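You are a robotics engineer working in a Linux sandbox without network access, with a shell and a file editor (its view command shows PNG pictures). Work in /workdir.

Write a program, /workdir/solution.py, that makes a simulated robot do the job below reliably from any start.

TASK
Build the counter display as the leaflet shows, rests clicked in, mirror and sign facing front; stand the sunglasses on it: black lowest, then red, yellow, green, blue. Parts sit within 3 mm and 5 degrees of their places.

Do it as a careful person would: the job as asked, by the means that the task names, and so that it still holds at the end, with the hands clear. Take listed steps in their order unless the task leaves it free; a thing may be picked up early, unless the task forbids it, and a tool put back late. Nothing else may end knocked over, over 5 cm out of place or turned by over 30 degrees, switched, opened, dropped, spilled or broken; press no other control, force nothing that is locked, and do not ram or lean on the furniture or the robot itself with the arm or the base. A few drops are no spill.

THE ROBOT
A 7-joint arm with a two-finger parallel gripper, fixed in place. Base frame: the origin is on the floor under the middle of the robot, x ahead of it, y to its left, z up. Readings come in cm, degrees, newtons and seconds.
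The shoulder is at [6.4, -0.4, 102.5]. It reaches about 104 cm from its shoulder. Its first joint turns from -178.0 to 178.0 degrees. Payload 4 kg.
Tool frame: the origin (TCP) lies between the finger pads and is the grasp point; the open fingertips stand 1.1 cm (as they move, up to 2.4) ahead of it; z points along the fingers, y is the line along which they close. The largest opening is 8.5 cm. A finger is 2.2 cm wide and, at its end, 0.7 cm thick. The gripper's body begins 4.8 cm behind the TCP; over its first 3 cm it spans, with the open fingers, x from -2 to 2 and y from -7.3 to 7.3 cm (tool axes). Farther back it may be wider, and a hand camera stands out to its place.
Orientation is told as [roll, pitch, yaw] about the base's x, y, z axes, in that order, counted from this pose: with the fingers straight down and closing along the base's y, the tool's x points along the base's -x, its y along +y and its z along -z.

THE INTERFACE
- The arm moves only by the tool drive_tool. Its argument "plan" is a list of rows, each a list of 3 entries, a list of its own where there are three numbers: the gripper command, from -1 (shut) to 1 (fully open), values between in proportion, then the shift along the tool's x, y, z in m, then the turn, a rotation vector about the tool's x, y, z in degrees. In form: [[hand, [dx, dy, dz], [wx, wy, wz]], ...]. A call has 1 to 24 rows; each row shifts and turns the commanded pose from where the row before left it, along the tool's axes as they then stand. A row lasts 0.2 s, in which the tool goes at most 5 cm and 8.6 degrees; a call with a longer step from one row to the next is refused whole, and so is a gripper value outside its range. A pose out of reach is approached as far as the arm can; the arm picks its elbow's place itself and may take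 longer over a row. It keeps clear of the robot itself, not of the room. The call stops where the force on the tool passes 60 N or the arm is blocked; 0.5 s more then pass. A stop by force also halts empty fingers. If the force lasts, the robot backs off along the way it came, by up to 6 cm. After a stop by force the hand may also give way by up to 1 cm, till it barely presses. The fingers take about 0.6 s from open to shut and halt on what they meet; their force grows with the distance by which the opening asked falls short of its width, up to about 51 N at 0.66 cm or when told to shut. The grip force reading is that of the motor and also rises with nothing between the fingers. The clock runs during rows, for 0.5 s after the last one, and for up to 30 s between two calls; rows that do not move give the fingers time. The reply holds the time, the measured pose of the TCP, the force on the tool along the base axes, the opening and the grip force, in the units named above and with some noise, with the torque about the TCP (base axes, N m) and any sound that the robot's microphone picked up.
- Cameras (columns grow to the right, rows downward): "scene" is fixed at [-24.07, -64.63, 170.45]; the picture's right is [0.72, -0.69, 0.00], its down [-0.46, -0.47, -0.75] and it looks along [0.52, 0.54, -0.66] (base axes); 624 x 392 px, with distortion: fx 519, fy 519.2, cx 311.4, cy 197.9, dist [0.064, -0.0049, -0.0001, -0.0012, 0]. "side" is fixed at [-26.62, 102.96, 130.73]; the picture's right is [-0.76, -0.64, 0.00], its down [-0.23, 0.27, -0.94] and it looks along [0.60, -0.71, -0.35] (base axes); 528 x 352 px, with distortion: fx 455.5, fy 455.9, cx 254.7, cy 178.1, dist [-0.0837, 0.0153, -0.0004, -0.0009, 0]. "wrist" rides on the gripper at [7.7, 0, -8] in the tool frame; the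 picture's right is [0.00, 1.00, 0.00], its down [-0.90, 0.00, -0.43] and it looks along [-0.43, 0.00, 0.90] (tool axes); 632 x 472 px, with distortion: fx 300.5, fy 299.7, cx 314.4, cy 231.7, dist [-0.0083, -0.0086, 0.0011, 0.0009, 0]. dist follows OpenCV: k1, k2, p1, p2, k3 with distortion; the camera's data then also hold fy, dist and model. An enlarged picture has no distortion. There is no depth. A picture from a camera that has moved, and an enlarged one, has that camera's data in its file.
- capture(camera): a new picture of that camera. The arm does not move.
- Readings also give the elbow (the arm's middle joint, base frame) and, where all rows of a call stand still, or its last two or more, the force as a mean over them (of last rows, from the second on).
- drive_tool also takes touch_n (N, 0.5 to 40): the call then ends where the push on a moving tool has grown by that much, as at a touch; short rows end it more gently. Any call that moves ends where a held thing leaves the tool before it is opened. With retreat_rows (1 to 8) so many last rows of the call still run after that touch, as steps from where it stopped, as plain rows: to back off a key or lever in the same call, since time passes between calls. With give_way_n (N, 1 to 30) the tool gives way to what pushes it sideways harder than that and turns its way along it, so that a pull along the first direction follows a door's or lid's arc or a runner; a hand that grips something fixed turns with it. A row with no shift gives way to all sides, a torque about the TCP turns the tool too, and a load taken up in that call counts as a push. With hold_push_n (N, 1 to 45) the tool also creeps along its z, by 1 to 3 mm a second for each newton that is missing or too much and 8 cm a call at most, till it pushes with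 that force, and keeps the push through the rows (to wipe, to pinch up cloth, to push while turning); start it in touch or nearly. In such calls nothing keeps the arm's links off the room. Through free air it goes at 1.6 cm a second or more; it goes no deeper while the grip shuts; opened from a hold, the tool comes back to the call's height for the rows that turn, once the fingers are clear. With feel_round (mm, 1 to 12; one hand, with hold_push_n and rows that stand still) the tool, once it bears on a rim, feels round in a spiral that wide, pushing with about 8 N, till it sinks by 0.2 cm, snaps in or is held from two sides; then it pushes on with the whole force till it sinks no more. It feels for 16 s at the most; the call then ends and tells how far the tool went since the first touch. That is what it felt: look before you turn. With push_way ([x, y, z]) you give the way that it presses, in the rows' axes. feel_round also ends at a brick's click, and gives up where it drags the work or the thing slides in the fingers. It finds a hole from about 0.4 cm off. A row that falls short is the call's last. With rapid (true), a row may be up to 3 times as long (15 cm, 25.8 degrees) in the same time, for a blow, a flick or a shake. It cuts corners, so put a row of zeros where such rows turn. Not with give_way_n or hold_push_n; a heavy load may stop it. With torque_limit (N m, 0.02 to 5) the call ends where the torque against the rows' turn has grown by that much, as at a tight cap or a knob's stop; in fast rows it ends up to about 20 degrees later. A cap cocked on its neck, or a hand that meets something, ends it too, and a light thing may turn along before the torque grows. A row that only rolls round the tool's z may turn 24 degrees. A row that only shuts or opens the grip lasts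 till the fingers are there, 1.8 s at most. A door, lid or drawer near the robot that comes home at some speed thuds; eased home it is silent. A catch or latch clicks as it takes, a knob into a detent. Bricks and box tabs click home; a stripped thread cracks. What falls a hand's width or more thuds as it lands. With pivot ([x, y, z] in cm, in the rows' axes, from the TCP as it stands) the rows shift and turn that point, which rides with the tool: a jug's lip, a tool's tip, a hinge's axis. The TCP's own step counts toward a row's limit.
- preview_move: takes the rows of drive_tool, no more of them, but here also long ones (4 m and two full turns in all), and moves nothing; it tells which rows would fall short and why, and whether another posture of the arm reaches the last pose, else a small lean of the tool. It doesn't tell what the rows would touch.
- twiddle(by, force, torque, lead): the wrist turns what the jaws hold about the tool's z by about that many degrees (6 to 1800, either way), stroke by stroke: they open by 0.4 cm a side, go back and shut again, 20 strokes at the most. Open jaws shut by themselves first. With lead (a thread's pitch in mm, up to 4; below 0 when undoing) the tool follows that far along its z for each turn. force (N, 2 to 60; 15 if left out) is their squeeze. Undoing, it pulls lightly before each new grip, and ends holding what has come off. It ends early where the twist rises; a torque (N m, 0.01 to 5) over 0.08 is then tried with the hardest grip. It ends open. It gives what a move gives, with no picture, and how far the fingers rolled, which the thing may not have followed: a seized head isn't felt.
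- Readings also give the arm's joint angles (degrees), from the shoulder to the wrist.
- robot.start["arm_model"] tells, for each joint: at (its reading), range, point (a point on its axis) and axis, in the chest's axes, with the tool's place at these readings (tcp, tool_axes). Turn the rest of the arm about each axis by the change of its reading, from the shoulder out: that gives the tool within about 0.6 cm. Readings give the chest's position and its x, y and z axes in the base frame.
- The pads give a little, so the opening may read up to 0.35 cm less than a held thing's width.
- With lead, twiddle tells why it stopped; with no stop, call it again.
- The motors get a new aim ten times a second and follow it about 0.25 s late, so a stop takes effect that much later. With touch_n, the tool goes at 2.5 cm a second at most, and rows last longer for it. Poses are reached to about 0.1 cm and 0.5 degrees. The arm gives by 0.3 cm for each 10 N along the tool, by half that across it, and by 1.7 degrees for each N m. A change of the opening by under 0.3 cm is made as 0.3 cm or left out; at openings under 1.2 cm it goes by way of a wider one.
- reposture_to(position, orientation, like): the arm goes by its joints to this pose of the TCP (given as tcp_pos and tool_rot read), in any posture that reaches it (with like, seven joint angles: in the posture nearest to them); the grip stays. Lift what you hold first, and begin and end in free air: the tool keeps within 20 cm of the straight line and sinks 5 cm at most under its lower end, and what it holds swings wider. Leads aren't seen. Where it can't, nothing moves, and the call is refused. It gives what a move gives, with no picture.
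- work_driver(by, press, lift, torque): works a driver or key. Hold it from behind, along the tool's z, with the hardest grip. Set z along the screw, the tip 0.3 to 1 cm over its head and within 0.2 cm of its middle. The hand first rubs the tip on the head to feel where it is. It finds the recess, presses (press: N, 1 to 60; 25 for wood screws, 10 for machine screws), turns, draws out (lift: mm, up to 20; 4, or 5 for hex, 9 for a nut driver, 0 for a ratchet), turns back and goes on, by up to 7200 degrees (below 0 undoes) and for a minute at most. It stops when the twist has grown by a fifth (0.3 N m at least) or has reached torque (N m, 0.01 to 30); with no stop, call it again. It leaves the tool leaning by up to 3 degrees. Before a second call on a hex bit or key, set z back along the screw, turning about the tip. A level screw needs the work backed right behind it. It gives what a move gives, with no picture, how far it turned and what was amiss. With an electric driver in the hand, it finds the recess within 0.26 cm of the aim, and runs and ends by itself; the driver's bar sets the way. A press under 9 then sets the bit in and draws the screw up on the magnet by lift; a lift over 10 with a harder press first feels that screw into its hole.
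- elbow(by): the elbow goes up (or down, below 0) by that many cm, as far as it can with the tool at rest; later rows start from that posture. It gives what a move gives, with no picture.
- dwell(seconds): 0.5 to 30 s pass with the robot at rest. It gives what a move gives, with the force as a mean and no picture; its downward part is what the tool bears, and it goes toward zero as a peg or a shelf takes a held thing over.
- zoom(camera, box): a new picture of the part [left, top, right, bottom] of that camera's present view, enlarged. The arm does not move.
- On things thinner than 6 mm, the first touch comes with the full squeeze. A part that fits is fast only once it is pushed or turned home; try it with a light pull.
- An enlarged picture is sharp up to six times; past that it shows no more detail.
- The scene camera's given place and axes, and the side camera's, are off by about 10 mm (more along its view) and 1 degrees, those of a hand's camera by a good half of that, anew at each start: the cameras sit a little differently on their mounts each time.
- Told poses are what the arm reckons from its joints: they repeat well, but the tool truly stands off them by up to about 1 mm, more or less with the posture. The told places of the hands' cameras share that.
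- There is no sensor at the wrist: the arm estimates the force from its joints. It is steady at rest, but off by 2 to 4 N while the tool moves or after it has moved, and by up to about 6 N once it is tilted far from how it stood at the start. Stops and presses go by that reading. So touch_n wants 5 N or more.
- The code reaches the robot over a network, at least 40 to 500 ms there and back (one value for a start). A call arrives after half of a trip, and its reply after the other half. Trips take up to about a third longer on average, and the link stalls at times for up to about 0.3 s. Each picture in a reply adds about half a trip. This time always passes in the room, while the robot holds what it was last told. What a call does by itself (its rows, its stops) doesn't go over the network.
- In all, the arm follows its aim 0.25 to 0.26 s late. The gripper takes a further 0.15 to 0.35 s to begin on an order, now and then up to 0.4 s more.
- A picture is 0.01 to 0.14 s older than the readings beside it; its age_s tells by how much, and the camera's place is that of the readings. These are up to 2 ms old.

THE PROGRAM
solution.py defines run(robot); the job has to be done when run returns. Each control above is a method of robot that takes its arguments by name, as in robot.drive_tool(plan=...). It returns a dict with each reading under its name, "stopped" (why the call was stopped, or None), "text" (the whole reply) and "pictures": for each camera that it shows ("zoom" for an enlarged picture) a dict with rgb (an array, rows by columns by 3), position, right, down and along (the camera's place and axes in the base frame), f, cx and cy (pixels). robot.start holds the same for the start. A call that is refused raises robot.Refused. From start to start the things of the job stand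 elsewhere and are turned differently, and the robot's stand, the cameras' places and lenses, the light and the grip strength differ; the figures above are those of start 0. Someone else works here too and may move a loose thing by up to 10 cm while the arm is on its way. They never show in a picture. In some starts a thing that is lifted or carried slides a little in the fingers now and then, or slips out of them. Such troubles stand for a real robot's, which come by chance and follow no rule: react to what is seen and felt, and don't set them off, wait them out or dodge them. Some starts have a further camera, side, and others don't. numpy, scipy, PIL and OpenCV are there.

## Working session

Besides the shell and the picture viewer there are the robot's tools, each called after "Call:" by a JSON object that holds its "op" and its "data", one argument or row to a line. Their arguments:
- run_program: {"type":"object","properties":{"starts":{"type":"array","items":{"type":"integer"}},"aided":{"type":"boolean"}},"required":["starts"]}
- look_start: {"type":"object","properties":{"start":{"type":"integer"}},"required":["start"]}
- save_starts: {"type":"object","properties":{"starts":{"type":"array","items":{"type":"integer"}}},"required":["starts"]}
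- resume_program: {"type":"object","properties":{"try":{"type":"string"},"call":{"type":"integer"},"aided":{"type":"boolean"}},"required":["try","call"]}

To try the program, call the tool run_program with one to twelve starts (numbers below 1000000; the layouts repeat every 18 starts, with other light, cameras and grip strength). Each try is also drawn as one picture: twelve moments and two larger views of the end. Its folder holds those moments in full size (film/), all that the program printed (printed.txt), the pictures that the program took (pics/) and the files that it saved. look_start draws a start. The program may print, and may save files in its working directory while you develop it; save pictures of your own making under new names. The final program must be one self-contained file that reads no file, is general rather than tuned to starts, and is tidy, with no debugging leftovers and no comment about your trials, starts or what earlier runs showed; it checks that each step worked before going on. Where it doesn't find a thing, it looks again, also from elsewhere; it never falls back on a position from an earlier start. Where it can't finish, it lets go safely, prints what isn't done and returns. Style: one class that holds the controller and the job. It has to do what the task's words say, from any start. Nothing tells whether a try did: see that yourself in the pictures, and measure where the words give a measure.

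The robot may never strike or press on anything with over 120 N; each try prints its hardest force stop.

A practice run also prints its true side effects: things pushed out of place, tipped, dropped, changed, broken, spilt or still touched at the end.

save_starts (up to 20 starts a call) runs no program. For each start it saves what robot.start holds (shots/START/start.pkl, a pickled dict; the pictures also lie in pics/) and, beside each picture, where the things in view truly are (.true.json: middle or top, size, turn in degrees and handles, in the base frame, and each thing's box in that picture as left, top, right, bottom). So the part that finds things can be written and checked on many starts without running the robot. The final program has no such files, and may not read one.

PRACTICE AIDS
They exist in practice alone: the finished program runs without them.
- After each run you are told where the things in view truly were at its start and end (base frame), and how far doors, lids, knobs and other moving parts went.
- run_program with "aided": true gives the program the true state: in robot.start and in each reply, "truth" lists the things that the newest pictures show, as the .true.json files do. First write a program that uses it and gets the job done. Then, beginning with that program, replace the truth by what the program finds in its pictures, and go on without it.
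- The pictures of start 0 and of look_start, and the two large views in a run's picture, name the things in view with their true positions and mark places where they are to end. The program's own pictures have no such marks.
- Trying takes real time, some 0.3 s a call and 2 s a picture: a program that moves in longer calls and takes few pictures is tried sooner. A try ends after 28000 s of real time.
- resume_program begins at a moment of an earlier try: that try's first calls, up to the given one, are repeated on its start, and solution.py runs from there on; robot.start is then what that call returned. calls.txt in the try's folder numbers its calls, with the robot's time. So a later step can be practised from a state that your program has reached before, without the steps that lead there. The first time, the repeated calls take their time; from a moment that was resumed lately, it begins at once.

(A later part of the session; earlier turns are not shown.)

```bash
cd /workdir && cat src/e_job.py | sed -n 1,420p
```

```text
    def look_from(self, target, extent, distance, heading, lean, earlier=()):
        """Takes the camera to a free place at this distance from a point, with about this lean of
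        the tool but not that of an earlier view, and pictures a box of this half size round the point."""
        sight = np.radians(7)
        spot = self.wrist_seat[:3, 3] + distance * np.array([-np.sin(sight), 0, np.cos(sight)])
        changes = sorted(itertools.product(range(-40, 41, 5), repeat=2), key=np.linalg.norm)
        poses = np.array([turn("x", lean[0] + a) @ turn("y", lean[1] + b) @ turn("z", heading) @ DOWN
                          for a, b in changes])
        poses[:, :3, 3] = target - poses[:, :3, :3] @ spot
        merit = np.minimum(self.posture(poses)[0], 1) + self.gaps(poses, 3)
        for view in earlier:
            merit -= 0.3 * ((poses @ self.wrist_seat)[:, :3, 2] @ view.told[:3, 2] > np.cos(np.radians(20)))
        self.travel(poses[np.argmax(merit.round(1))])
        return self.look(target + CORNERS[:, :3] * extent)

    def look_round(self, spot, extent, distance):
        """Pictures of a spot from three sides."""
        heading, views = 90 * round(attitude(self.aim)[1] / 90), []
        for lean in ((22, -5), (0, -32), (-22, -5)):
            views.append(self.look_from(spot, extent, distance, heading, lean, views))
        return views

    def overview(self):
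        """Pictures of the whole tray, each zone from two sides."""
        zones = (((-2, -31, 1), (19, 12, 2), 36, -270, (-8, 5)), ((0, 0, 2), (16, 12, 1), 40, -270, (-15, -10)),
                 ((-2, -31, 1), (19, 12, 2), 36, -180, (5, -22)), ((-2, 29, 1), (19, 13, 1), 36, -180, (0, -25)),
                 ((-3, 29, 1), (20, 13, 1), 36, -90, (8, 12)), ((0, 0, 2), (16, 12, 1), 40, -90, (15, -10)))
        return [self.look_from(apply(self.tray.pose, target), *rest) for target, *rest in zones]

    def outline(self, thing, pose):
        return (pose @ thing.shape.solids @ CORNERS.T)[:, :3].swapaxes(1, 2).reshape(-1, 3)

    def look_at(self, part, *poses, margin=1.5, camera=None):
        """A picture enlarged to the part at these poses."""
        return self.look(np.concatenate([self.outline(part, pose) for pose in poses]), margin, camera)

    def steadied(self, view, play, reach, *without):
        """Corrects a fixed camera's pose by the things whose places are known. Gives the fit."""
        shapes = [moved(thing.shape, thing.pose) for thing in self.things(self.held, *without)]
        cover = np.concatenate([self.room] + [self.pose_of(thing) @ thing.shape.solids for thing in without])
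        found = fit([view], shapes, np.eye(4), stiffness(play, view.pose), cover, reach)
        view.pose = inverse(found.pose) @ view.pose
        return found

    def far_views(self, part, *poses):
        """Pictures of a part from those fixed cameras that can make out its surroundings."""
        views = [self.look_at(part, *poses, margin=5, camera=camera) for camera in self.cameras.values()]
        fits = [self.steadied(view, (0.15, 0.15, 0.1, 0.01, 0.01, 0.05), 0.4, part) for view in views]
        return [view for view, found in zip(views, fits) if found.support > 0.3 and found.count > 100]

    # ------------------------------------------------------------------------ the survey

    def set_kit(self, base, tray):
        """Takes over the poses of the base and the tray, with the parts in their holders."""
        self.base.pose, self.tray.pose = levelled(base), levelled(tray)
        self.room = self.tray.pose @ SURROUNDINGS
        for name, known in KINDS.items():
            for part, home in zip([part for part in self.parts if part.name == name], known.homes):
                part.pose = self.tray.pose @ home

    def find_base(self):
        """Looks for the base from high up, from one place after another. Gives the view."""
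        height = self.shoulder[2] + 10
        self.straighten()
        for x, y in ((52, 10), (52, -12), (52, 32), (62, 10), (42, 20)):
            self.travel(self.eased(shift(x, y, height) @ turn("z", -180) @ turn("y", 20) @ DOWN))
            view = self.look()
            prior = stiffness([3, 3, 3, 0.3, 0.3, 5])
            fits = [fit([view], [BASE], guess, prior, self.room, 1.5)
                    for guess in base_guesses(view)]
            best = max(fits, key=lambda found: found.support, default=None)
            if best and best.support > 0.5:
                self.set_kit(best.pose, best.pose)
                return view
        return None

    def learn_colour(self, views):
        """Notes how the tray's wood looks to the camera of these views."""
        grid = apply(self.tray.pose, list(itertools.product(range(-16, 16), range(-39, 40), [0])))
        colours = np.concatenate([colours_at(view, grid[visible(view, grid, self.solids())]) for view in views])
        views[0].camera.wood = np.median(tones(colours), axis=0) if len(colours) > 100 else None

    def align(self, views, things, reaches, rise, tries=1):
        """Finds the true seat of the hand's camera together with the pose of the kit, from several
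        first guesses if asked. Gives the share of the edges that is borne out."""
        frame, cover = self.base.pose, self.solids(*things)
        shapes = [moved(thing.shape, inverse(frame) @ thing.pose) for thing in things]
        draws = np.r_[np.zeros((1, 3)), np.random.default_rng(0).normal(0, 0.9, (tries - 1, 3))]
        results = [calibrate(views, shapes, shift(*draw) @ frame, cover, self.wrist.mount, reaches, rise)
                   for draw in draws]
        pose, self.wrist.mount, support = max(results, key=lambda result: result[2])
        for view in views:
            view.pose = view.told @ self.wrist.mount
        self.set_kit(pose, pose @ inverse(frame) @ self.tray.pose)
        return support

    def feel_base(self):
        """Takes the kit's height from a light touch of the shut fingertips on the base."""
        self.opening = 0.0
        spot = self.base.pose @ BASE_SEAT @ shift(-4, 0, tip_ahead(0)) @ turn("z", -90) @ DOWN
        self.travel(shift(0, 0, 2.5) @ spot)
        for _ in range(4):
            height = self.tool[2, 3]
            self.follow([shift(0, 0, -2.5) @ spot], pace=0.4, touch_n=7)
            if height - self.tool[2, 3] < 0.15:
                break
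        rise = shift(0, 0, self.tool[2, 3] - spot[2, 3])
        self.set_kit(rise @ self.base.pose, rise @ self.tray.pose)
        self.lift(4)

    def set_up_camera(self, camera):
        """Finds a fixed camera's true pose. Tells whether the camera can be used."""
        view = self.look(self.outline(self.tray, self.tray.pose), 4, camera)
        self.learn_colour([view])
        if camera.wood is None:
            return False
        angles = np.radians(np.arange(-3.5, 3.6, 0.35))
        pans = [spin((tilt, pan, 0)) for tilt, pan in itertools.product(angles, repeat=2)]
        view.pose = view.told @ pans[np.argmax(agreement(view, pans, self.things(), self.solids))]
        for reach in (1.5, 0.7):
            found = self.steadied(view, (1, 1, 1.5, 0.5, 0.5, 1), reach)
            self.learn_colour([view])
        camera.mount = inverse(view.told) @ view.pose
        return found.support > 0.3 and camera.wood is not None

    def survey(self):
        """Finds the kit, learns its colour and the cameras' true poses, and finds the parts.
        Tells whether the pictures agree with all that."""
        self.wrist.mount, self.wrist.wood = np.eye(4), None
        first = self.find_base()
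        if first is None:
            return False
        views, sides = self.overview() + [first], self.parts[:2]
        for tries in (8, 1):
            self.learn_colour(views)
            self.align(views, [self.base, self.tray] + sides, (2.0, 1.2, 0.6, 0.3), 3, tries)
        self.feel_base()
        self.align(views, [self.base], (0.6, 0.3), 0.003)
        play = stiffness((1, 1, 0.01, 0.01, 0.01, 2))
        self.set_kit(self.base.pose, fit(views, [TRAY], self.tray.pose, play, self.solids(self.tray), 1.0).pose)
        support = self.align(views, [self.base, self.tray], (0.3, 0.15, 0.1), 0.003)
        self.take_stock(views[:-1], 0.33)
        self.lift(18)
        if support < 0.45 or sum(part.pose is None for part in self.parts) > 4:
            return False
        self.cameras = {name: camera for name, camera in self.cameras.items() if self.set_up_camera(camera)}
        return True

    # ------------------------------------------------------------------------ keeping track

    def sighting(self, views, part, pose, play, reach=0.5):
        """Fits a part to the pictures near a pose; play counts along level axes."""
        prior, solids = level_stiffness(play, part.shape, pose), self.solids(part)
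        return best_of(fit(views, [part.shape], pose, prior, solids, distance) for distance in (reach, 0.2))

    def borne_out(self, part, found, least=0.33):
        return found.support > least and found.weakest > part.kind.sure * found.support and found.count >= 30

    def refit(self, views, part, pose, reach=0.5):
        """Fits a part that stands or lies near a pose. A shelf may be the other way round."""
        tilt = 1.5 if part.name in ("glasses", "mirror", "sign") else 0.5
        ways = 1 if part.name != "shelf" else 2 if pose[2, 2] > 0.995 else 4
        return max((self.sighting(views, part, guess, (0.4, 0.4, 0.08, 0.5, tilt, 3), reach)
                    for guess in flipped(part.shape, pose)[:ways]), key=evidence)

    def recognise(self, views, part, poses, reach=0.5, least=0.33):
        """Takes the part to be near one of these poses if the pictures bear that out."""
        finds = [self.refit(views, part, pose, reach) for pose in poses]
        finds = [found for found in finds if self.borne_out(part, found, least)]
        if finds:
            part.pose = best_of(finds).pose
        return bool(finds)

    def in_view(self, views, part, pose):
        """Tells whether the pictures would show most of the part at this pose, and large enough."""
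        points, solids = np.concatenate([apply(pose @ box, INNER) for box in part.shape.solids]), self.solids(part)
        edges = sum(len(found.points) for found in gather(views, [part.shape], pose, solids, 0.1))
        return edges >= 45 and np.any([visible(view, points, solids) for view in views], 0).mean() > 0.65

    def free_homes(self, part):
        others = [other.pose for other in self.parts
                  if other.name == part.name and other.pose is not None and other is not self.held]
        homes = [self.tray.pose @ home for home in part.kind.homes]
        return [home for home in homes if all(difference(home, pose)[0] > 1 for pose in others)]

    def lose(self, part):
        """Notes that it is no longer known where a part is."""
        self.doubt = self.outline(part, self.pose_of(part)).mean(0)
        self.built.pop(part.place, None)
        part.last, part.pose, part.place, part.failed = self.pose_of(part), None, None, []
        if part is self.held:
            self.held = None

    def take_stock(self, views, least=0.42):
        """Checks where the loose parts are. Those that are not there are looked for in the free
        holders, where this share of their edges has to show, and then all over the pictures."""
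        loose = [part for part in self.parts if part.place is None and part is not self.held]
        for part in [part for part in loose if part.pose is not None and self.in_view(views, part, part.pose)
                     and not self.recognise(views, part, [part.pose], least=0.4)]:
            self.lose(part)
        for part in loose:
            if part.pose is None:
                self.recognise(views, part, self.free_homes(part), least=least)
        for sort in dict.fromkeys((part.name, part.colour) for part in loose):
            missing = [part for part in loose if (part.name, part.colour) == sort and part.pose is None]
            if missing:
                self.search(views, missing)
        self.doubt = None

    def find_parts(self, views):
        """Takes stock, and looks closely at what may be a part that has fallen or leans.
        Tells whether all parts are found."""
        for part in self.parts:
            part.hunch = None
        self.track_group(views, self.things(self.held))
        self.take_stock(views)
        for part in [part for part in self.parts if part.hunch is not None]:
            glimpse, part.pose = part.pose, None
            closer = self.look_round(self.outline(part, part.hunch).mean(0), (9, 9, 4), 24)
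            self.search(closer, [part])
            if part.pose is None and glimpse is not None:
                found = self.improved(closer, part, *self.leaning(closer, part, [glimpse]))
                part.pose = found.pose if self.borne_out(part, found, 0.5) else None
        return all(part.pose is not None for part in self.parts)

    def clear_doubt(self):
        """Looks round the place where something has gone amiss, and then all over the tray and
        the display if need be."""
        spot = np.r_[self.doubt[:2], self.tray.pose[2, 3] + 2]
        self.lift(5)
        views = self.look_round(spot, (14, 17, 2), 32)
        if not self.find_parts(views):
            self.find_parts(views + self.overview())
        if self.built and abs(apply(inverse(self.base.pose), spot)[1]) < 18:
            self.inspect()

    def leaning(self, views, part, poses):
        """Fits of a part that may lean any way, from these first guesses."""
        return [self.sighting(views, part, pose, (0.6, 0.6, 0.6, 6, 6, 6), 0.8) for pose in poses]

    def improved(self, views, part, found):
        """A fit, or a clearly better one with the part slid along, raised, tilted, rolled or turned over."""
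        shape = part.shape
        for _ in range(3):
            ways = flipped(shape, found.pose)
            poses = [shift(0, 0, 0.4) @ found.pose @ about(shape.pivot, turn(axis, angle))
                     for axis in "xyz" for angle in (-18, 18)]
            poses += [pose @ about(shape.spine, turn("y", angle)) for pose in ways[:2] for angle in (-80, -45, 45, 80)]
            poses += [found.pose @ shift(0, slide) for slide in (-0.6, 0.6)]
            best = max(self.leaning(views, part, poses + ways), key=evidence)
            if evidence(best) < evidence(found) + 0.05 * found.count:
                break
            found = best
        return found

    def search(self, views, missing):
        """Looks for parts of one sort that lie flat on the tray or the base and, unless they show
        beyond doubt, for those that lean. The likeliest pose of those is kept as a hunch."""
        part, shape, tried = missing[0], missing[0].shape, np.zeros((0, 4, 4))
        views = [unexplained(view, self.things(self.held), self.solids()) for view in views]
        finds = [] if part.hunch is None else self.leaning(views, part, flipped(shape, part.hunch))
        for floor, below in ((self.tray.pose, [self.tray]), (self.base.pose @ BASE_SEAT, [self.tray, self.base])):
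            standing = self.solids(*below)[len(self.room):]
            finds += [self.sighting(views, part, guess, FLAT_PLAY, 0.6)
                      for stance in part.kind.stances
                      for guess in flat_guesses(views, floor, shape, stance, standing, len(missing) + 3)]
            if self.adopt(views, missing, finds, 0.66):
                return
        for least in (0.6, 0.5, 0, 0):
            guesses = loose_guesses(views, self.tray.pose, shape, np.concatenate([self.solids(), tried]))
            if not len(tried):
                part.hunch = guesses[0]
            tried = np.concatenate([tried, grown(guesses[0] @ shape.solids, 0.5)])
            finds += self.leaning(views, part, [pose for guess in guesses for pose in flipped(shape, guess)])
            finds.sort(key=evidence)
            finds[-2:] = [self.improved(views, part, found) for found in finds[-2:]]
            if self.adopt(views, missing, finds, least):
                part.hunch = part.pose
                return

    def credible(self, views, part, found):
        """Tells whether a fit shows a part that isn't known yet and that rests on something."""
        others = [other.pose @ other.shape.solids for other in self.things(self.tray, self.base, self.held)
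                  if other.place is None or other.name == part.name]
        filled = filling(views, part.shape, found.pose, self.solids(self.tray)[len(self.room):])
        body = (found.pose @ part.shape.solids)[None]
        return (filled > 0.45 and self.borne_out(part, found, max(1.2 - filled, 0.45))
                and clearance(body, np.concatenate(others + [self.room]))[0] > -0.4
                and clearance(body, self.solids())[0] < 0.7)

    def adopt(self, views, missing, finds, least):
        """Takes the best finds for the missing parts, and tells whether none is missing any more."""
        for found in sorted(finds, key=evidence, reverse=True):
            if missing and found.support > least and self.credible(views, missing[-1], found):
                part = missing.pop()
                found = self.settled(views, part, self.improved(views, part, found))
                part.pose = self.right_way_round(views, part, found.pose)
        return not missing

    def settled(self, views, part, found):
        """A part that has room to lie flat where it is seen, and ground under its middle, lies flat."""
        stance = max(part.kind.stances, key=lambda stance: stance[2, :3] @ found.pose[2, :3])
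        ground, solids = levelled(found.pose @ inverse(stance)), self.solids(part)
        for height in (self.tray.pose[2, 3], self.base.pose[2, 3] + BASE_HEIGHT):
            ground[:3, 3] = *apply(found.pose, centre_of(part.shape))[:2], height
            carried = hidden(*apply(ground, [(0, 0, 0.2), (0, 0, -0.3)])[:, None], solids, 0.2)[0]
            if carried and clearance((shift(0, 0, 0.2) @ ground @ stance @ part.shape.solids)[None], solids)[0] > 0:
                flat = self.sighting(views, part, ground @ stance, FLAT_PLAY, 0.6)
                return flat if flat.support > found.support - 0.1 else found
        return found

    def right_way_round(self, views, part, pose):
        """The outlines of the sign and the mirror don't tell their fronts from their backs. They are
        taken not to have swapped ends in falling, and the sign's front is told by its colour."""
        def teal_in_front(pose):
            solids, total = np.concatenate([self.solids(part), pose @ part.shape.solids]), 0.0
            for view, side in itertools.product(views, (-1, 1)):
                points = apply(pose, list(itertools.product([0.16 * side], range(-6, 7), (0.5, 1.7, 2.9))))
                total -= side * (tint_at(view, points[visible(view, points, solids)], TINTS["teal"]) - 0.35).sum()
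            return total

        if part.name not in ("sign", "mirror"):
            return pose
        last = self.tray.pose if part.last is None else part.last
        ways = flipped(part.shape, pose)[:2 if part.name == "mirror" else 4]
        return max((way for way in ways if way[:3, 1] @ last[:3, 1] >= 0), key=teal_in_front)

    def track_group(self, views, members):
        """Fits things that stand level and move as one to the pictures. Tells whether they are seen."""
        frame = members[0].pose
        shapes = [moved(member.shape, inverse(frame) @ member.pose) for member in members]
        cover = self.solids(*members)
        near, wide = (stiffness((play, play, 0.06, 0.03, 0.03, 1.5 * play)) for play in (0.25, 1.5))
        found = fit(views, shapes, frame, near, cover, 0.5)
        if found.support < 0.62:
            finds = [found, fit(views, shapes, frame, wide, cover, 2.0)]
            finds += [fit(views, shapes, found.pose @ shift(x, y), near, cover, 0.4)
                      for x, y in ((0, 0.6), (0, -0.6), (0.6, 0), (-0.6, 0))]
            best = best_of(finds)
            found = best if best.support > found.support + 0.05 else found
        if found.support < 0.4 or found.count < 30:
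            return False
        for member in members:
            member.pose = levelled(found.pose) @ inverse(frame) @ member.pose
        return True

    def track_display(self, view, hosts, without):
        """Fits the base with all that stands on it to a picture, and then the hosts one by one."""
        if self.track_group([view], [self.base] + [part for part in self.built.values() if part is not without]):
            for host in hosts:
                found = fit([view], [host.shape], host.pose, stiffness(host.kind.slack), self.solids(host), 0.3)
                if found.support > 0.4:
                    host.pose = found.pose

    def track_held(self, views):
        """Fits the held part to the pictures: it may have slid along the pads or turned between them."""
        part, pose, solids = self.held, self.pose_of(self.held), self.solids(self.held)
        give = 3 if part.name == "glasses" else 1
        tight, loose, wide = (
            stiffness((slide, 0.06 * give, slide / 2, 0.7 * give, twisting, 0.7 * give), inverse(part.pose))
            for slide, twisting in ((0.07, 1), (0.6, 5), (1.5, 10)))
        found = fit(views, [part.shape], pose, tight, solids, 0.3)
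        slid = fit(views, [part.shape], pose, loose, solids, 1.0)
        if slid.support > found.support + 0.04:
            found = slid
        if found.support < 0.4:
            far = hunt(views, part.shape, pose, wide, solids)
            if far.support > found.support + 0.15 and self.borne_out(part, far, 0.5):
                found = far
        if found.support < 0.3 or found.count < 20:
            return False
        self.put(part, found.pose)
        return True

    # ------------------------------------------------------------------------ planning

    def hosts(self, place):
        """The parts that carry the part of this place."""
        name, number = place
        if name in ("rest", "glasses"):
            return [self.built["shelf", number]]
        return [self.built["side", side] for side in (0, 1)] if name in ("shelf", "mirror") else []

    def seat(self, place):
        """Where the part of this place belongs."""
        name, number = place
        if name == "side":
            return self.base.pose @ BASE_SEAT @ shift(0.9, (8.2, -8.2)[number], -1.1)
        if name == "sign":
            return self.base.pose @ BASE_SEAT @ shift(-13.4, 0, -1.1)
        if name in ("rest", "glasses"):
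            return self.hosts(place)[0].pose @ shift(-0.1 if name == "rest" else -0.55, 0, 0.9)
        point = (12, 0, 14.8) if name == "mirror" else (STEP_RUN * number - 10.6, 0, STEP_RISE * number + 2.7)
        left, right = (apply(side.pose, point) for side in self.hosts(place))
        return shift(*(left + right) / 2) @ turn("z", np.degrees(np.arctan2(*(left - right)[:2] * (-1, 1))))

    def tool_for(self, part, grip, tilt, placing):
        """The tool's pose in the part's frame. A part that is set in tilts with the hand; one that
        is taken tilts as far as its holder lets it, and the pads make up the rest."""
        if placing:
            return about((0, 0, part.kind.nose), turn("y", -tilt)) @ grip.pose
        play = min(tilt, part.kind.play)
        return turn("y", -play) @ about(grip.contact, turn("y", play - tilt)) @ grip.pose

    def righted(self, grip, tilt):
        """Where a tilted hand, with the grip loosened, has pushed the part upright."""
        return shift(0.2 * (tilt > 3)) @ about(grip.contact, turn("y", -tilt)) @ grip.pose

    def access(self, part, pose, tilts=(0,), placing=False):
        """For each grip of the part at this pose: what it costs to have the hand there
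        (infinite where it can't be), and the tilt to use."""
        known, obstacles = part.kind, self.solids(part)
        choices = list(itertools.product(known.grips, tilts))
        tools = pose @ np.array([self.tool_for(part, *choice, placing) for choice in choices])
        pushed = placing and part.name == "mirror"
        last = pose @ np.array([self.righted(*choice) for choice in choices]) if pushed else tools
        rise = known.entry + 0.5 if placing else known.lift
        poses = np.stack([tools, shift(0, 0, rise) @ tools, last, last @ shift(0, 0, -2)], 1)
        room, _, roll = (value.reshape(-1, 4) for value in self.posture(poses.reshape(-1, 4, 4)))
        costs = (np.tile(np.subtract(tilts, tilts[0]), len(known.grips)) ** 2 / (30 if placing else 12)
```

```bash
cd /workdir && sed -n 420,880p src/e_job.py
```

```text
        costs = (np.tile(np.subtract(tilts, tilts[0]), len(known.grips)) ** 2 / (30 if placing else 12)
                 + np.maximum(1 - room[:, :2].min(1), 0) + np.maximum(np.abs(roll[:, 0]) - 160, 0) / 8)
        costs[(room[:, :2].min(1) < 0) | (tools[:, 2, 2] > 0.02)] = np.inf
        costs += 40 * np.maximum(tools[:, 2, 2] + 0.2, 0)
        wrists = tools[:, :2, 3] - (self.hand_length + 5) * tools[:, :2, 2] - self.shoulder[:2]
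        costs += np.maximum(30 - np.linalg.norm(wrists, axis=1), 0) / 2
        sizes = np.array([(grip.width, grip.play if placing else grip.spread) for grip, _ in choices])
        for width, extra in np.unique(sizes, axis=0):
            chosen = (sizes == (width, extra)).all(1) & np.isfinite(costs)
            if chosen.any():
                bodies = poses[chosen].reshape(-1, 1, 4, 4) @ hand_boxes(width + extra)
                fingers, rest = (clearance(body, obstacles, 0.8).reshape(-1, 4).min(1)
                                 for body in (bodies[:, :4], bodies[:, 4:]))
                shut = clearance(tools[chosen, None] @ hand_boxes(width)[:4], obstacles, 0.8)
                tight = 15 * np.maximum(0.25 - np.minimum(fingers, shut + 0.1), 0) + 25 * (0.8 - rest) ** 2
                costs[chosen] += np.where((fingers < 0.03) | (rest < 0.15) | (shut < 0.02), np.inf, tight)
        costs = costs.reshape(len(known.grips), -1)
        return costs.min(1), np.array(tilts)[costs.argmin(1)]

    def stages(self, part):
        """Ways to set a part down to grip it anew: the pose in which it is let go, and the one in
        which it ends. It can go into a holder, onto a free spot or over the end of a ledge; a shelf
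        can also be let go on a slant, to drop upright."""
        known, solids = part.kind, self.solids(part)
        obstacles = solids[solids[:, 2, 3] + np.abs(solids[:, 2, :3]).sum(1) > self.tray.pose[2, 3] + 0.2]
        middle = (0.6 * (part.name == "side"), 0, 0)
        poses = [home @ about(middle, turn("z", flip)) for home in self.free_homes(part)
                 for flip in ((0, 180) if part.name in ("rest", "side") else (0,))]
        for ledge, flip, stance in itertools.product(LEDGES, (0, 180), known.stances):
            pose = self.tray.pose @ ledge @ turn("z", flip) @ stance
            if part.name != "rest" and clearance((shift(0, 0, 0.3) @ pose @ part.shape.solids)[None], obstacles)[0] > 0:
                poses.append(pose)
        spots = [self.tray.pose @ shift(x, y, 0) for x in range(-15, 10, 3) for y in (25, 29, 33)]
        spots.sort(key=lambda spot: difference(spot, self.tray.pose @ shift(-3, 29))[0])
        drops = []
        for yaw, stance in itertools.product(range(0, 360, 45), known.stances):
            lying = np.array(spots) @ turn("z", yaw) @ stance
            gaps = clearance(lying[:, None] @ part.shape.solids, obstacles, 4.0)
            if gaps.max() > 0.5:
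                pose = lying[np.argmax(gaps.round(1))]
                drops.append((shift(0, 0, 0.25) @ pose, pose))
                if part.name == "shelf" and stance[2, 2] > 0.9:
                    drops += [(pose @ about((1.5 * side, 0, 0), turn("y", 50 * side)), pose) for side in (-1, 1)]
        return [(pose, pose) for pose in poses] + drops

    def blocked(self, place, part):
        """Tells whether another loose part lies where this one is to go."""
        body = shift(0, 0, 0.5) @ self.seat(place) @ part.shape.solids
        return any(clearance(body[None], other.pose @ other.shape.solids)[0] < -0.1
                   for other in self.things(self.tray, self.base, part) if other.place is None)

    def plan(self, part, place, staged):
        """The first move of the cheapest way to bring a part to its place, or None."""
        known = part.kind
        own = np.array([grip.cost + 6 * sum(grip is other for other in part.failed) for grip in known.grips])
        taking, pick_tilts = self.access(part, part.pose, known.pick_tilts if part.pose[2, 2] > 0.9 else (0,))
        placing, place_tilts = self.access(part, self.seat(place), known.place_tilts, True)
        if self.blocked(place, part):
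            placing += np.inf
        stages = self.stages(part) if staged else []
        setting = np.array([placing + [0 if grip.final else 25 for grip in known.grips]]
                           + [self.access(part, pose, placing=True)[0] for pose, _ in stages])
        onward = np.r_[0, np.full(len(stages), np.inf)]
        if stages:
            retaking = np.array([self.access(part, pose)[0] for _, pose in stages])
            for _ in range(3):
                onward[1:] = ((own + retaking[:, None] + setting).min(2) + 12 + onward).min(1)
        totals = own + taking + setting + onward[:, None]
        index, grip = np.unravel_index(np.argmin(totals), totals.shape)
        if not np.isfinite(totals[index, grip]):
            return None
        move = Record(part=part, grip=known.grips[grip], cost=totals[index, grip], pick_tilt=pick_tilts[grip],
                      place=place, place_tilt=place_tilts[grip])
        if index:
            move.place, move.place_tilt, (move.stage, move.outcome) = None, 0, stages[index - 1]
        return move

    def in_the_way(self, part):
        """Tells whether a part reaches into the room that the display takes."""
        room = self.base.pose @ boxes((-14.5, 14.5, -10, 10, 0, 30))
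        return clearance((part.pose @ part.shape.solids)[None], room)[0] < 0

    def improvise(self, part):
        """Adds to the usual grips some that can take the part where it lies."""
        usual = KINDS[part.name]
        downward = [grip for grip in usual.grips if (part.pose @ grip.pose)[2, 2] < 0]
        part.kind = altered(usual, grips=varied(downward or usual.grips, usual.shape, self.random))
        costs = self.access(part, part.pose)[0]
        part.kind.grips = usual.grips + [part.kind.grips[index] for index in np.argsort(costs)[:30]]

    def choose(self, place):
        """The best next move toward filling a place: straight there if that can be done well, else by
        way of a stage. A part that has fallen onto the display comes first, since the next one might
        shut it in."""
        name, number = place
        parts = [self.built[place]] if place in self.built else [
            part for part in self.parts if part.name == name and part.place is None
            and part.pose is not None and part.colour in (None, GLASSES_ORDER[number])]
        fallen = [part for part in parts if self.in_the_way(part)]
        for group, way in itertools.product((fallen, parts), ("straight", "staged", "improvised")):
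            for part in group if way == "improvised" else ():
                self.improvise(part)
            moves = [move for move in (self.plan(part, place, way != "straight") for part in group) if move]
            best = min(moves, key=lambda move: move.cost, default=None)
            if best and (way != "straight" or best.grip.final):
                return best
        return None

    # ------------------------------------------------------------------------ handling

    def approach(self, move):
        """Brings the open fingers round the part, as long as it is seen to be where it was. A hand
        that closes upward would see the part edge on, so it looks from higher up."""
        part, grip, expected = move.part, move.grip, move.part.pose
        hold = self.tool_for(part, grip, move.pick_tilt, False)
        edge_on = abs((expected @ hold)[2, 1]) > 0.8
        self.opening = grip.width + grip.spread
        if not self.travel(self.eased(shift(0, 0, 9 * edge_on) @ expected @ hold @ shift(0, 0, -5.5))):
            self.doubt = self.tool[:3, 3]
            return False
        if not self.recognise([self.look_at(part, expected)], part, [expected], 0.7):
            self.doubt = part.pose[:3, 3]
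            part.failed.append(grip)
            return False
        if max(np.divide(difference(expected, part.pose), (0.6, 5))) > 1:
            return False
        goal, free = part.pose @ hold, self.force
        if edge_on:
            self.travel(self.eased(goal @ shift(0, 0, -5.5)))
        if self.follow([self.eased(goal @ shift(0, 0, -back)) for back in (4.5, 2.5, 0)], pace=0.8, touch_n=9):
            self.settle(goal)
        self.unload(free)
        if difference(self.tool, goal)[0] < 0.45 and (edge_on or self.in_place(part)):
            return True
        self.back_off(move)
        return False

    def in_place(self, part):
        """Tells whether a part that lies free is still between the fingers."""
        if any(difference(part.pose, self.tray.pose @ home)[0] < 1 for home in part.kind.homes) or part.place:
            return True
        expected = part.pose
        return (self.recognise([self.look_at(part, expected)], part, [expected])
                and max(np.divide(difference(expected, part.pose), (0.5, 5))) < 1)

    def pick(self, move):
        """Takes the part and draws it clear. Tells whether it is in the hand."""
        part, grip = move.part, move.grip
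        if not self.approach(move):
            return False
        move.origin = part.pose
        if grip.sink:
            self.follow([self.aim @ shift(0, 0, grip.sink)], pace=0.3, touch_n=6)
        self.set_opening(0.0)
        if 0.5 * grip.width < self.width < 1.2 * grip.width + 0.15:
            self.take_over(part, grip)
            if self.draw_out(part):
                return True
        self.release(grip.width + min(grip.spread, 1.1))
        self.back_off(move)
        return False

    def draw_out(self, part):
        """Draws the held part clear of where it stood. A tilted hand can wedge a plate in its slot,
        so it eases a part that sticks across that slot."""
        def pulled(aside, rise):
            goal = self.eased(shift(aside, 0, rise) @ start)
            if self.follow([goal], pace=0.5, touch_n=14):
                self.aim = goal
            return self.tool[2, 3] > goal[2, 3] - 0.35 or self.hand_empty()

        start = self.aim
        return any(pulled(aside, 0.6) and pulled(aside, part.kind.lift) for aside in (0, 0.2, 0.4, 0.6, 0.3, -0.2))

    def back_off(self, move):
        """Gives up a grip that has not worked."""
        move.part.failed.append(move.grip)
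        self.doubt = move.part.pose[:3, 3]
        self.withdraw()

    def hand_empty(self):
        return self.width < 0.12

    def take_over(self, part, grip):
        """Counts the part as held: flat between the pads, and along them where it was seen."""
        offset = untwist(inverse(self.tool) @ self.pose_of(part) @ grip.pose)
        self.held, part.pose = part, twist(offset * (1, 0, 1, 0, 1, 0)) @ inverse(grip.pose)
        self.built.pop(part.place, None)
        part.place = None

    def release(self, opening):
        part = self.held
        if part:
            pose, self.held = self.pose_of(part), None
            self.put(part, pose)
        self.set_opening(opening)

    def withdraw(self):
        """Draws the open fingers back along themselves."""
        self.follow([self.eased(self.aim @ shift(0, 0, -back)) for back in (2.5, 5)], pace=0.8, touch_n=12)

    def goal_of(self, move):
        return self.seat(move.place) if move.place else move.stage

    def carry_pose(self, move, height):
        """The tool's pose with the held part at this height over its goal."""
        tilt = about((0, 0, move.part.kind.nose), turn("y", -move.place_tilt))
        return shift(0, 0, height) @ self.goal_of(move) @ tilt @ inverse(move.part.pose)

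    def height_left(self, move):
        return self.tool[2, 3] - self.carry_pose(move, 0)[2, 3]

    def line_up(self, move, heights):
        """Brings the held part over its goal, by sight of both. Tells whether that has worked."""
        part = move.part
        for height in heights:
            if self.hand_empty() or (not self.travel(self.eased(self.carry_pose(move, part.kind.entry + height)))
                                     and self.stopped):
                return False
            views = [self.look_at(part, self.pose_of(part), self.goal_of(move), margin=2 + height)]
            if move.place:
                self.track_display(views[0], self.hosts(move.place), part)
            seen = self.track_held(views + self.far_views(part, self.pose_of(part), self.goal_of(move)))
        return seen

    def hover(self, move, aside=np.eye(4)):
        """Brings the part just over its seat, or beside it. Gives the force in free air."""
        pose, free = aside @ self.carry_pose(move, move.part.kind.entry + 0.5), self.force
        if not self.follow([pose], pace=0.6, touch_n=8):
            return free
        self.settle(pose)
        return self.force

    def touch_down(self, move, aside=np.eye(4)):
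        self.follow([aside @ self.carry_pose(move, -0.25)], pace=0.3, touch_n=7)

    def lower(self, move):
        """Lowers the part until it bears on something, and feels for its seat if it is not in it yet.
        Tells whether it is in, and gives the force in free air."""
        free, caught = self.hover(move), move.part.kind.caught
        self.touch_down(move)
        if self.height_left(move) > caught and not self.hand_empty() and "snap" not in self.heard:
            self.run_rows([self.aim] * 3, hold_push_n=9, feel_round=3.5, push_way=(-self.aim[2, :3]).tolist())
        return -0.5 < self.height_left(move) < caught or "snap" in self.heard, free

    def thread(self, move):
        """Sets the mirror on the posts just behind their slots, slides it along itself until its
        notches drop over them, and draws it forward into the slots, the end farther from the hand
        first. Tells whether it is in, and gives the force in free air."""
        goal, near = self.goal_of(move), np.copysign(1, move.grip.contact[1])
        lead = about((0, 8.2 * near, 1.4), turn("x", 0.5 * near) @ turn("z", -0.3 * near))
        aside = goal @ shift(0.55) @ lead @ inverse(goal)
        free = self.hover(move, aside)
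        self.touch_down(move, aside)
        if self.height_left(move) > 3.1:
            self.wipe(goal[:3, 1], [0.1] * 6 + [-0.1] * 12, 0.8)
        if self.height_left(move) > 3.1:
            return False, free
        return self.height_left(move) < 1.7 or self.wipe(goal[:3, 0], [-0.1] * 18, 0.17), free

    def wipe(self, way, steps, enough):
        """Bears down lightly on the mirror and slides it step by step, following it down where it
        drops. Tells whether both of its ends have sunk enough."""
        def ends():
            return apply(self.pose_of(self.held), [(0, -8.2, 1.4), (0, 8.2, 1.4)])[:, 2]

        self.lift(-0.3, pace=0.3)
        start, level = ends(), self.tool[2, 3]
        for step in steps:
            self.run_rows([shift(*step * way) @ self.aim])
            while level - self.tool[2, 3] > 0.1 and (start - ends()).min() < 1.2:
                drop, level = level - self.tool[2, 3], self.tool[2, 3]
                self.lift(-drop, pace=0.3)
            if (start - ends()).min() > enough or self.hand_empty():
                return not self.hand_empty()
        return False

    def press(self, free, limit):
        """Presses down, harder and harder, until something clicks."""
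        for _ in range(8):
            load = self.force[2] - free[2]
            if "snap" in self.heard or load > limit - 3:
                break
            self.lift(-min(0.6, (limit - load) / 24), pace=0.3)
        return "snap" in self.heard

    def set_upright(self, move):
        """Loosens the grip so that the part slides home, and pushes it upright if it went in tilted."""
        part, grip, tilt = move.part, move.grip, move.place_tilt
        contact = apply(self.pose_of(part), grip.contact)
        push = apply(self.goal_of(move) @ shift(0.2), grip.contact) - contact
        self.release(grip.width + grip.play)
        if tilt > 3 and move.place == ("mirror", 0):
            self.follow([self.eased(shift(*push[:2], 0) @ self.aim)], pace=0.3, touch_n=8)
            self.follow([self.eased(shift(-0.3, 0, 2.3) @ self.aim)], pace=0.6)
        self.put(part, self.goal_of(move))

    def insert(self, move):
        """Sets the held part into its place or on its stage, and lets go of it once it is in."""
        part, self.heard = move.part, ""
        for attempt in range(6):
            if not self.line_up(move, (2.2, 0.6)[attempt % 2:]):
                if self.hand_empty():
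                    return False
                self.lift(1.5, pace=0.5)
                continue
            inside, free = self.thread(move) if move.place == ("mirror", 0) else self.lower(move)
            if self.hand_empty():
                return False
            if inside:
                if move.place and part.name == "rest":
                    part.clicked = self.press(free, 42)
                self.unload(free)
                self.set_upright(move)
                self.withdraw()
                return True
            self.unload(free)
            self.lift(part.kind.entry + 0.6 - self.height_left(move), pace=0.5)
        return False

    def put_back(self, move):
        """Sets the held part down where it was taken from."""
        move.place, move.place_tilt = None, move.pick_tilt
        move.stage = move.outcome = move.origin
        if not self.insert(move) and not self.hand_empty():
            self.follow([self.carry_pose(move, 0)], pace=0.3, touch_n=7)
            self.set_upright(move)
            self.withdraw()
        move.part.failed.append(move.grip)

    def carry_out(self, move):
        """Makes a move. Tells whether it has brought the part into a place on the display."""
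        part = move.part
        if not self.pick(move):
            return False
        if not self.insert(move) and not self.hand_empty():
            self.put_back(move)
        if self.held:
            self.lose(part)
            self.set_opening(3.0)
        elif move.place:
            self.built[move.place], part.place, part.sits = part, move.place, False
        else:
            part.pose, self.doubt = move.outcome, move.outcome[:3, 3]
        return part.place is not None

    def push_home(self, part):
        """Presses a rest that stands in its socket with the shut fingertips until it clicks."""
        tips = self.pose_of(part) @ shift(-0.5, 0, 1.9 + tip_ahead(0))
        self.opening = 0.0
        choices = [tips @ turn("z", heading) @ DOWN for heading in (180, 0)]
        goal = max(choices, key=lambda pose: self.gaps([shift(0, 0, 3) @ pose])[0])
        self.travel(shift(0, 0, 3) @ goal)
        self.heard, free = "", self.force
        self.follow([shift(0, 0, -0.3) @ goal], pace=0.4, touch_n=8)
        part.clicked = self.press(free, 54)
        self.unload(free)
        self.lift(4)

    def seated(self, place, views, thorough=False):
        """Tells whether the pictures show the part of this place in its seat; None if they don't
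        show it at all."""
        part, seat = self.built[place], self.seat(place)
        finds = [self.sighting(views, part, shift(0, 0, rise) @ seat, (0.3, 0.3, 0.25, 2, 2, 2))
                 for rise in (0, 0.7 * part.kind.entry)]
        if thorough:
            finds.append(hunt(views, part.shape, seat, level_stiffness((0.8, 0.8, 0.8, 5, 12, 5), part.shape, seat),
                              self.solids(part)))
        found = best_of(finds)
        if not self.borne_out(part, found):
            return None
        part.pose = found.pose
        middle = part.shape.edges.reshape(-1, 3).mean(0)
        distance = np.linalg.norm(apply(found.pose, middle) - apply(seat, middle))
        if distance > 0.28 or difference(found.pose, seat)[1] > 4.5:
            return False
        part.pose = fit(views, [part.shape], seat, stiffness(part.kind.slack), self.solids(part), 0.3).pose
        return True

    def check(self, place):
        """Looks at a part that has just been set in, from more sides if in doubt, and presses a rest
        that has not clicked."""
        part = self.built[place]
        view = self.look_at(part, part.pose, margin=3)
        self.track_display(view, self.hosts(place), part)
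        verdict = self.seated(place, [view] + self.far_views(part, part.pose))
        if not verdict:
            points = self.outline(part, self.seat(place))
            views = self.look_round(points.mean(0), np.ptp(points, axis=0) / 2 + 2, 22)
            verdict = self.seated(place, views + self.far_views(part, part.pose), True)
        if verdict is None:
            self.lose(part)
        elif verdict and part.name == "rest" and not part.clicked:
            self.push_home(part)
        part.sits = bool(verdict)
        return part.sits

    # ------------------------------------------------------------------------ the job

    def inspect(self):
        """Looks over the parts that stand loosely on the display: they may have been knocked since."""
        views = self.look_round(apply(self.base.pose, (0, 0, 12)), (15, 10, 12), 36)
        self.track_display(views[1], [], None)
        carriers = [host.place for place in self.built for host in self.hosts(place)]
        for place in [place for place in self.built if place[0] != "rest" and place not in carriers]:
            if not self.seated(place, views):
                self.check(place)

    def open_places(self):
        return [place for place in PLACES if place not in self.built or not self.built[place].sits]

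    def fill(self):
        """Fills the open places in their order, with as many tries as it takes, within reason.
        Tells whether there is a part in each."""
        tries = dict.fromkeys(PLACES, 12)
        while True:
            if self.twisted():
                self.straighten()
            while self.doubt is not None:
                self.clear_doubt()
            place = next((place for place in self.open_places() if tries[place] > 0 or place not in self.built), None)
            if place is None or tries[place] <= 0:
                return place is None
            move = self.choose(place)
            tries[place] -= 1 if move else 4
            if move is None:
                self.find_parts(self.overview())
            elif self.carry_out(move):
                self.check(place)

    def build(self):
        """Does the job, as far as it can be done."""
        if not any(self.survey() for _ in range(3)):
            return
        for _ in range(3):
            if not self.fill():
                return
            self.inspect()
            if not self.open_places():
                return

    def finish(self):
        """Sets down what may still be in the hand, and draws the hand clear of the work."""
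        if self.held:
            self.lift(self.tray.pose[2, 3] - self.tool[2, 3], pace=0.5, touch_n=7)
            self.release(self.width + 0.85)
            self.withdraw()
        if self.tray.pose is not None:
            self.travel(self.eased(self.tray.pose @ shift(-8, 0, 40) @ turn("z", attitude(self.aim)[1]) @ DOWN))


def run(robot):
    builder = DisplayBuilder(robot)
    try:
        builder.build()
    except robot.Refused as refusal:
        print("The robot refused a move:", refusal)
    builder.finish()
    undone = builder.open_places()
    if undone:
        print("Not done:", ", ".join(f"{name} {number + 1}" for name, number in undone))
```

```bash
cd /workdir && sed -n 150,332p src/b_parts.py; cat t36.py | head -60
```

```text
    for *normal, offset in ConvexHull(points).equations:
        pose = spin(Rotation.align_vectors([(0, 0, -1)], [normal])[0].as_rotvec()) @ shift(*-centre)
        height = -offset - centre @ normal
        x, y, z = apply(pose, points).T
        foot = cv2.convexHull(np.float32([x, y]).T[z < 0.02 - height])
        steady = cv2.pointPolygonTest(foot, (0, 0), True) > 0.12 * height
        if steady and all(pose[2, :3] @ other[2, :3] < 0.97 for other in poses):
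            poses.append(shift(0, 0, height) @ pose)
    return poses


def grips(closing, width, point, depth, leans, cost=0.0, spread=1.6, stance=np.eye(4)):
    """Grips that close along an axis of the part, as it lies in a stance. The fingers come opened
    wider by spread, lean about that axis, end at some depth past the point, feel on by sink, and
    open by play to let go. A final grip is fit for setting the part into the display."""
    choices = []
    for lean, heading in itertools.product(leans, (0, 180) if closing == "y" else (90, 270)):
        frame = inverse(stance) @ shift(*point) @ turn(closing, lean) @ turn("z", heading) @ DOWN
        pose = frame @ shift(0, 0, depth - tip_ahead(width))
        choices.append(Record(width=width, spread=spread, play=min(spread, 0.85), cost=cost + abs(lean) / 12,
                              final=True, sink=0, contact=apply(frame, (0, 0, depth / 2)), pose=pose))
    return choices


def changed(choices, **values):
    return [altered(grip, **values) for grip in choices]


def interim(choices):
    """Marks grips as fit for shifting a part on the tray, and hardly for setting it in."""
    return changed(choices, final=False)


def corner(lean):
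    """How far the lower corner of a leaning fingertip stands below its middle."""
    return 1.1 * abs(np.sin(np.radians(lean)))


def across(shape, stance, places, leans):
    """Grips from above across a long part that lies in a stance."""
    x, _, z = apply(stance, shape.edges.reshape(-1, 3)).T
    tips = max(z.max() - 1.6, min(z.max() / 5, 0.15))
    low, high = x[z > tips].min(), x[z > tips].max()
    return [grip for y, lean in itertools.product(places, leans) for spread, cost in ((1.6, 0), (0.7, 3))
            for grip in grips("x", high - low, ((low + high) / 2, y, tips + corner(lean)), 0, [lean],
                              cost + y ** 2 / 12, spread, stance)]


def endwise(width, point, leans, cost, spread=2):
    """Grips on a part's front and back from either end; their leans count from the level upward."""
    x, y, z = point
    return [grip for side in (-1, 1) for grip in grips("x", width, (x, -side * z, y), 1.5, np.multiply(side, leans),
                                                       cost, spread, turn("x", 90 * side))]


def watched(choices, ends):
    """Makes those grips dearer in which the hand's camera sees neither of the part's ends."""
    for grip in choices:
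        x, _, z = apply(inverse(grip.pose), ends).T
        bearing = np.degrees(np.arctan2(7.7 - x, z + 8))
        grip.cost += 0 if ((bearing > -8) & (bearing < 29)).any() else 4
    return choices


def side_grips(_):
    """By its faces or, where it has fallen flat, by its back edge and a step, its post or a tab."""
    faces = [grip for grip in grips("y", 0.6, (3.8, 0, 11.1), 3, (0, -10, -20), spread=2) if grip.pose[0, 0] < 0]
    spots = ((9.6, 12.6, 6.8, (0, 15, 28), 0), (12, 17, 2, (0, 15, 28), 4),
             (3.8, 12.3, 1.6, [0], 8), (-1, 9.5, 1.6, [0], 9))
    edges = [grip for x, z, width, leans, cost in spots for lean in leans for face in (-1, 1)
             for grip in grips("x", width, (x, -face * z, corner(lean) - 0.2), 0, [face * lean],
                               cost, 1.0, turn("x", 90 * face))]
    return faces + interim(edges)


def shelf_grips(shape):
    board = across(shape, np.eye(4), (0, -2.5, 2.5, -5, 5, -8.2, 8.2), range(-40, 41, 10))
    others = [grip for y in (0, -2.5, 2.5, -5, 5) for lean in (0, -10, 10)
              for grip in grips("x", 0.26, (-1.37, y, 0.98 + corner(lean)), 0, [lean], 7 + abs(y) / 2)]
    for stance in stances_of(shape):
        if stance[2, 2] < 0.5:
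            others += across(shape, stance, (0, -5, 5), (0, -20, 20))
    others += endwise(3.0, (0, 9.5, 0.85), (0, 20, 40), 3, 1.6)
    return watched(board + interim(others), [(0, -8.2, 0.9), (0, 8.2, 0.9)])


def rest_grips(_):
    block = [grip for lean, z in ((0, 0.85), (-10, 0.95), (-20, 1.08), (-32, 1.25), (-45, 1.25),
                                  (-58, 1.0), (-72, 0.95), (-90, 0.95))
             for grip in grips("y", 1.2, (0.3 - 1.1 * np.cos(np.radians(lean)), 0, z), 0, [lean])]
    edges = grips("y", 2.8, (0.85, 0, 2.3), 0.9, (0, -20, 20, 35, 45, 55, 70, 90), 3)
    edges += [grip for lean in (35, 45, 55, 65, 78, 90, 105, 120) for z in (0.7, 1.4, 2.1, 2.8)
              for spread, cost in ((1.6, 5), (0.8, 8))
              for grip in grips("y", 2.8, (0.1 + 1.1 * abs(np.cos(np.radians(lean))), 0, z), 0, [lean], cost, spread)]
    faces = grips("x", 0.3, (0.85, 0, 3.4), 0.6, (0, -30, 30, -45, 45, -60, 60, -90, 90), 5)
    return block[:8] + interim(block[8:] + edges + faces)


def plate_grips(half, height, places, depth=1.5, leans=range(-48, 49, 12), cost=0):
    return watched([grip for y in places
                    for grip in grips("x", 0.3, (0, y, height), depth, leans, cost + abs(y) / 4, 2)],
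                   [(0, -half, height), (0, half, height)])


def sign_grips(shape):
    """By its top edge, which a shallow grip wedges less in the holder, or, where it has fallen, by
    an end or by its thin edges. For those the fingertips sink till they touch the ground."""
    places = (0, -2.5, 2.5, -5, 5)
    top = plate_grips(7, 3.4, places) + plate_grips(7, 3.4, places, 0.8, range(-30, 31, 6), 3.8)
    lying = [grip for stance in stances_of(shape) for grip in across(shape, stance, (0, -4, 4), range(-30, 31, 10))]
    ends = endwise(0.3, (0, 6.9, 3.4), (40, 50, 60), 3)
    return top + interim(changed(lying, sink=0.35) + ends)


def mirror_grips(_):
    """By its top edge or, where it has fallen, by an end."""
    ends = [grip for z in (4, 6.5, 9) for grip in endwise(0.3, (0, 9.5, z), (0, 20, 40), 3)]
    return plate_grips(9.5, 11, (0, -3, 3, -5.5, 5.5, -7.8, 7.8)) + interim(ends)


def glasses_grips(shape):
    """Across the frame and the folded temples or, where there is little room, on the rim alone."""
    choices = changed([grip for y in (-3.6, 3.6) for grip in grips("x", 1.3, (0.25, y, 4.8), 2.1, (0, -10, 10))],
                      play=1.6)
    for y in (-3.0, 3.0):
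        choices += grips("x", 0.4, (-0.23, y, 4.8), 0.55, [0], 8, stance=about((-0.23, y, 0), turn("z", 1.4 * y)))
    lying = [grip for stance in stances_of(shape) for grip in across(shape, stance, (-3.6, 3.6), (0, -15, 15, -30, 30))]
    return choices + interim(lying + endwise(1.05, (0.28, 6.3, 4.3), (25, 35, 45), 3))


def varied(choices, shape, random, count=1500):
    """Grips for tight places: like some of the given ones, but leaning otherwise, shifted along the
    part and less wide open."""
    def gaps(grip, opening, pieces):
        return clearance((grip.pose @ hand_boxes(opening))[pieces, None], shape.solids)

    result = []
    for grip in random.choice(choices, count):
        lean, aside, back = random.uniform((-20, -0.8, 0), (20, 0.8, 0.6))
        pose = about(grip.contact, spin(np.radians(lean) * grip.pose[:3, 1])) @ grip.pose @ shift(aside, 0, -back)
        grip = altered(grip, pose=pose, spread=0.7, play=0.7, cost=grip.cost + 4, final=False)
        if gaps(grip, grip.width + 0.5, slice(None)).min() > 0 and gaps(grip, grip.width - 0.8, [0, 2]).max() < -0.2:
            result.append(grip)
    return result


def kind(shape, grips_of, entry, caught, lift, homes=(), play=0, nose=0, sure=0.15,
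         pick_tilts=(0,), place_tilts=(0,), slack=(0.05, 0.05, 0.03, 0.2, 0.2, 0.3)):
    """What there is to know of one kind of part.

    entry, caught: the heights over its seat at which it meets the seat, and is safely in it.
    lift: how far it is drawn up from where it was taken.
    homes: its places in the tray's holders.
    play: how far it tilts in its holder; nose: the height of the point that enters its seat first.
    sure: how well its edges of every direction have to show in a picture, compared with their mean.
    pick_tilts, place_tilts: the tilts toward the robot at which it may be taken and set in.
    slack: how far it can move in its seat.
    """
    return Record(**locals(), grips=grips_of(shape), stances=stances_of(shape))


ROW = range(-15, 10, 6)
KINDS = {
    "side": kind(side_model(), side_grips, entry=1.1, caught=0.8, lift=2.0,
                 homes=[shift(-0.2, y, 0.1) for y in (13.7, -13.7)], slack=(0.1, 0.05, 0.03, 0.7, 0.1, 0.2)),
    "shelf": kind(shelf_model(), shelf_grips, entry=1.0, caught=0.75, lift=1.6, sure=0.58),
    "rest": kind(rest_model(), rest_grips, entry=0.7, caught=0.38, lift=1.6, sure=0.58,
                 homes=[shift(x, -38, 0.9) for x in ROW]),
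    "sign": kind(sign_model(), sign_grips, entry=1.1, caught=0.85, lift=1.8, homes=[shift(14.5, 28, 0.1)],
                 play=2, pick_tilts=(0, 3, 6, 7.5, 9, 11), slack=(0.05, 0.15, 0.03, 0.2, 2, 0.3)),
    "mirror": kind(mirror_model(), mirror_grips, entry=3.8, caught=0.9, lift=2.8, homes=[shift(14.5, -28.5, 0.1)],
                   play=2, nose=1.4, pick_tilts=(0, 2, 4), place_tilts=(0, 2, 4, 6, 8, 10, 13, 15, 17, 19),
                   slack=(0.05, 0.1, 0.03, 0.2, 1, 0.3)),
    "glasses": kind(glasses_model(), glasses_grips, entry=1.9, caught=0.4, lift=2.6, play=6,
                    homes=[shift(x - 0.3, -25.2, 0) @ turn("y", 4) for x in ROW], pick_tilts=(2, 6),
                    place_tilts=(3, 5, 7), slack=(0.15, 0.3, 0.05, 0.5, 3, 1.5))}

# Places at the tray's front from which a lying part's end reaches past the table's edge.
LEDGES = [shift(-16.2, y, 0) @ turn("z", 90 + slant) for y in (24, 33) for slant in (-40, -20, 20, 40)]

# The places to fill, in the leaflet's order.
PLACES = ([("side", 0), ("side", 1)] + [(name, step) for name in ("shelf", "rest") for step in range(5)]
          + [("sign", 0), ("mirror", 0)] + [("glasses", step) for step in range(5)])
import pickle,glob,re,collections,numpy as np
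np.set_printoptions(precision=2,suppress=True,linewidth=200)
D=collections.defaultdict(list)
for r in sorted(glob.glob('runs/03[24]_start*')+glob.glob('runs/04[27]_start*')):
    for blk in open(r+'/log.txt').read().split('MOVE')[1:]:
        m=re.match(r' \S+ \S+ glasses (\d) .*grip (\S+) \[(.*?)\] dir \[(.*?)\] cam \[(.*?)\] tilts (\S+) (\S+)',blk)
        if not m or 'stage' in blk.split('\n')[0]: continue
        s=re.search(r'seated \w+ \S+ \d+ \[(.*?)\|(.*?)\]',blk); lo=re.search(r'lowered left (\S+) F \[(.*?)\] lat \[(.*?)\]',blk)
        H=re.findall(r'held True.*?\[(.*?)\|(.*?)\]',blk); dp=re.findall(r'disp True.*?\[(.*?)\|',blk)
        if not s or not lo or len(H)<2: continue
        f=lambda t:list(map(float,t.split()))
        key=(m.group(2),np.sign(f(m.group(3))[1]),round(f(m.group(4))[1],1),f(m.group(5))[1])
        D[key].append(f(s.group(1))[:2]+f(s.group(2))[1:]+f(lo.group(3))+[f(H[0][0])[1],f(H[1][0])[1],f(dp[1])[1],f(dp[2])[1]])
print('seated x y pitch yaw | lat x y | held1 y held2 y | disp2 y disp3 y')
for k,v in sorted(D.items()): print(k,len(v),np.mean(v,0),'sd',np.std(v,0)[:6])
```

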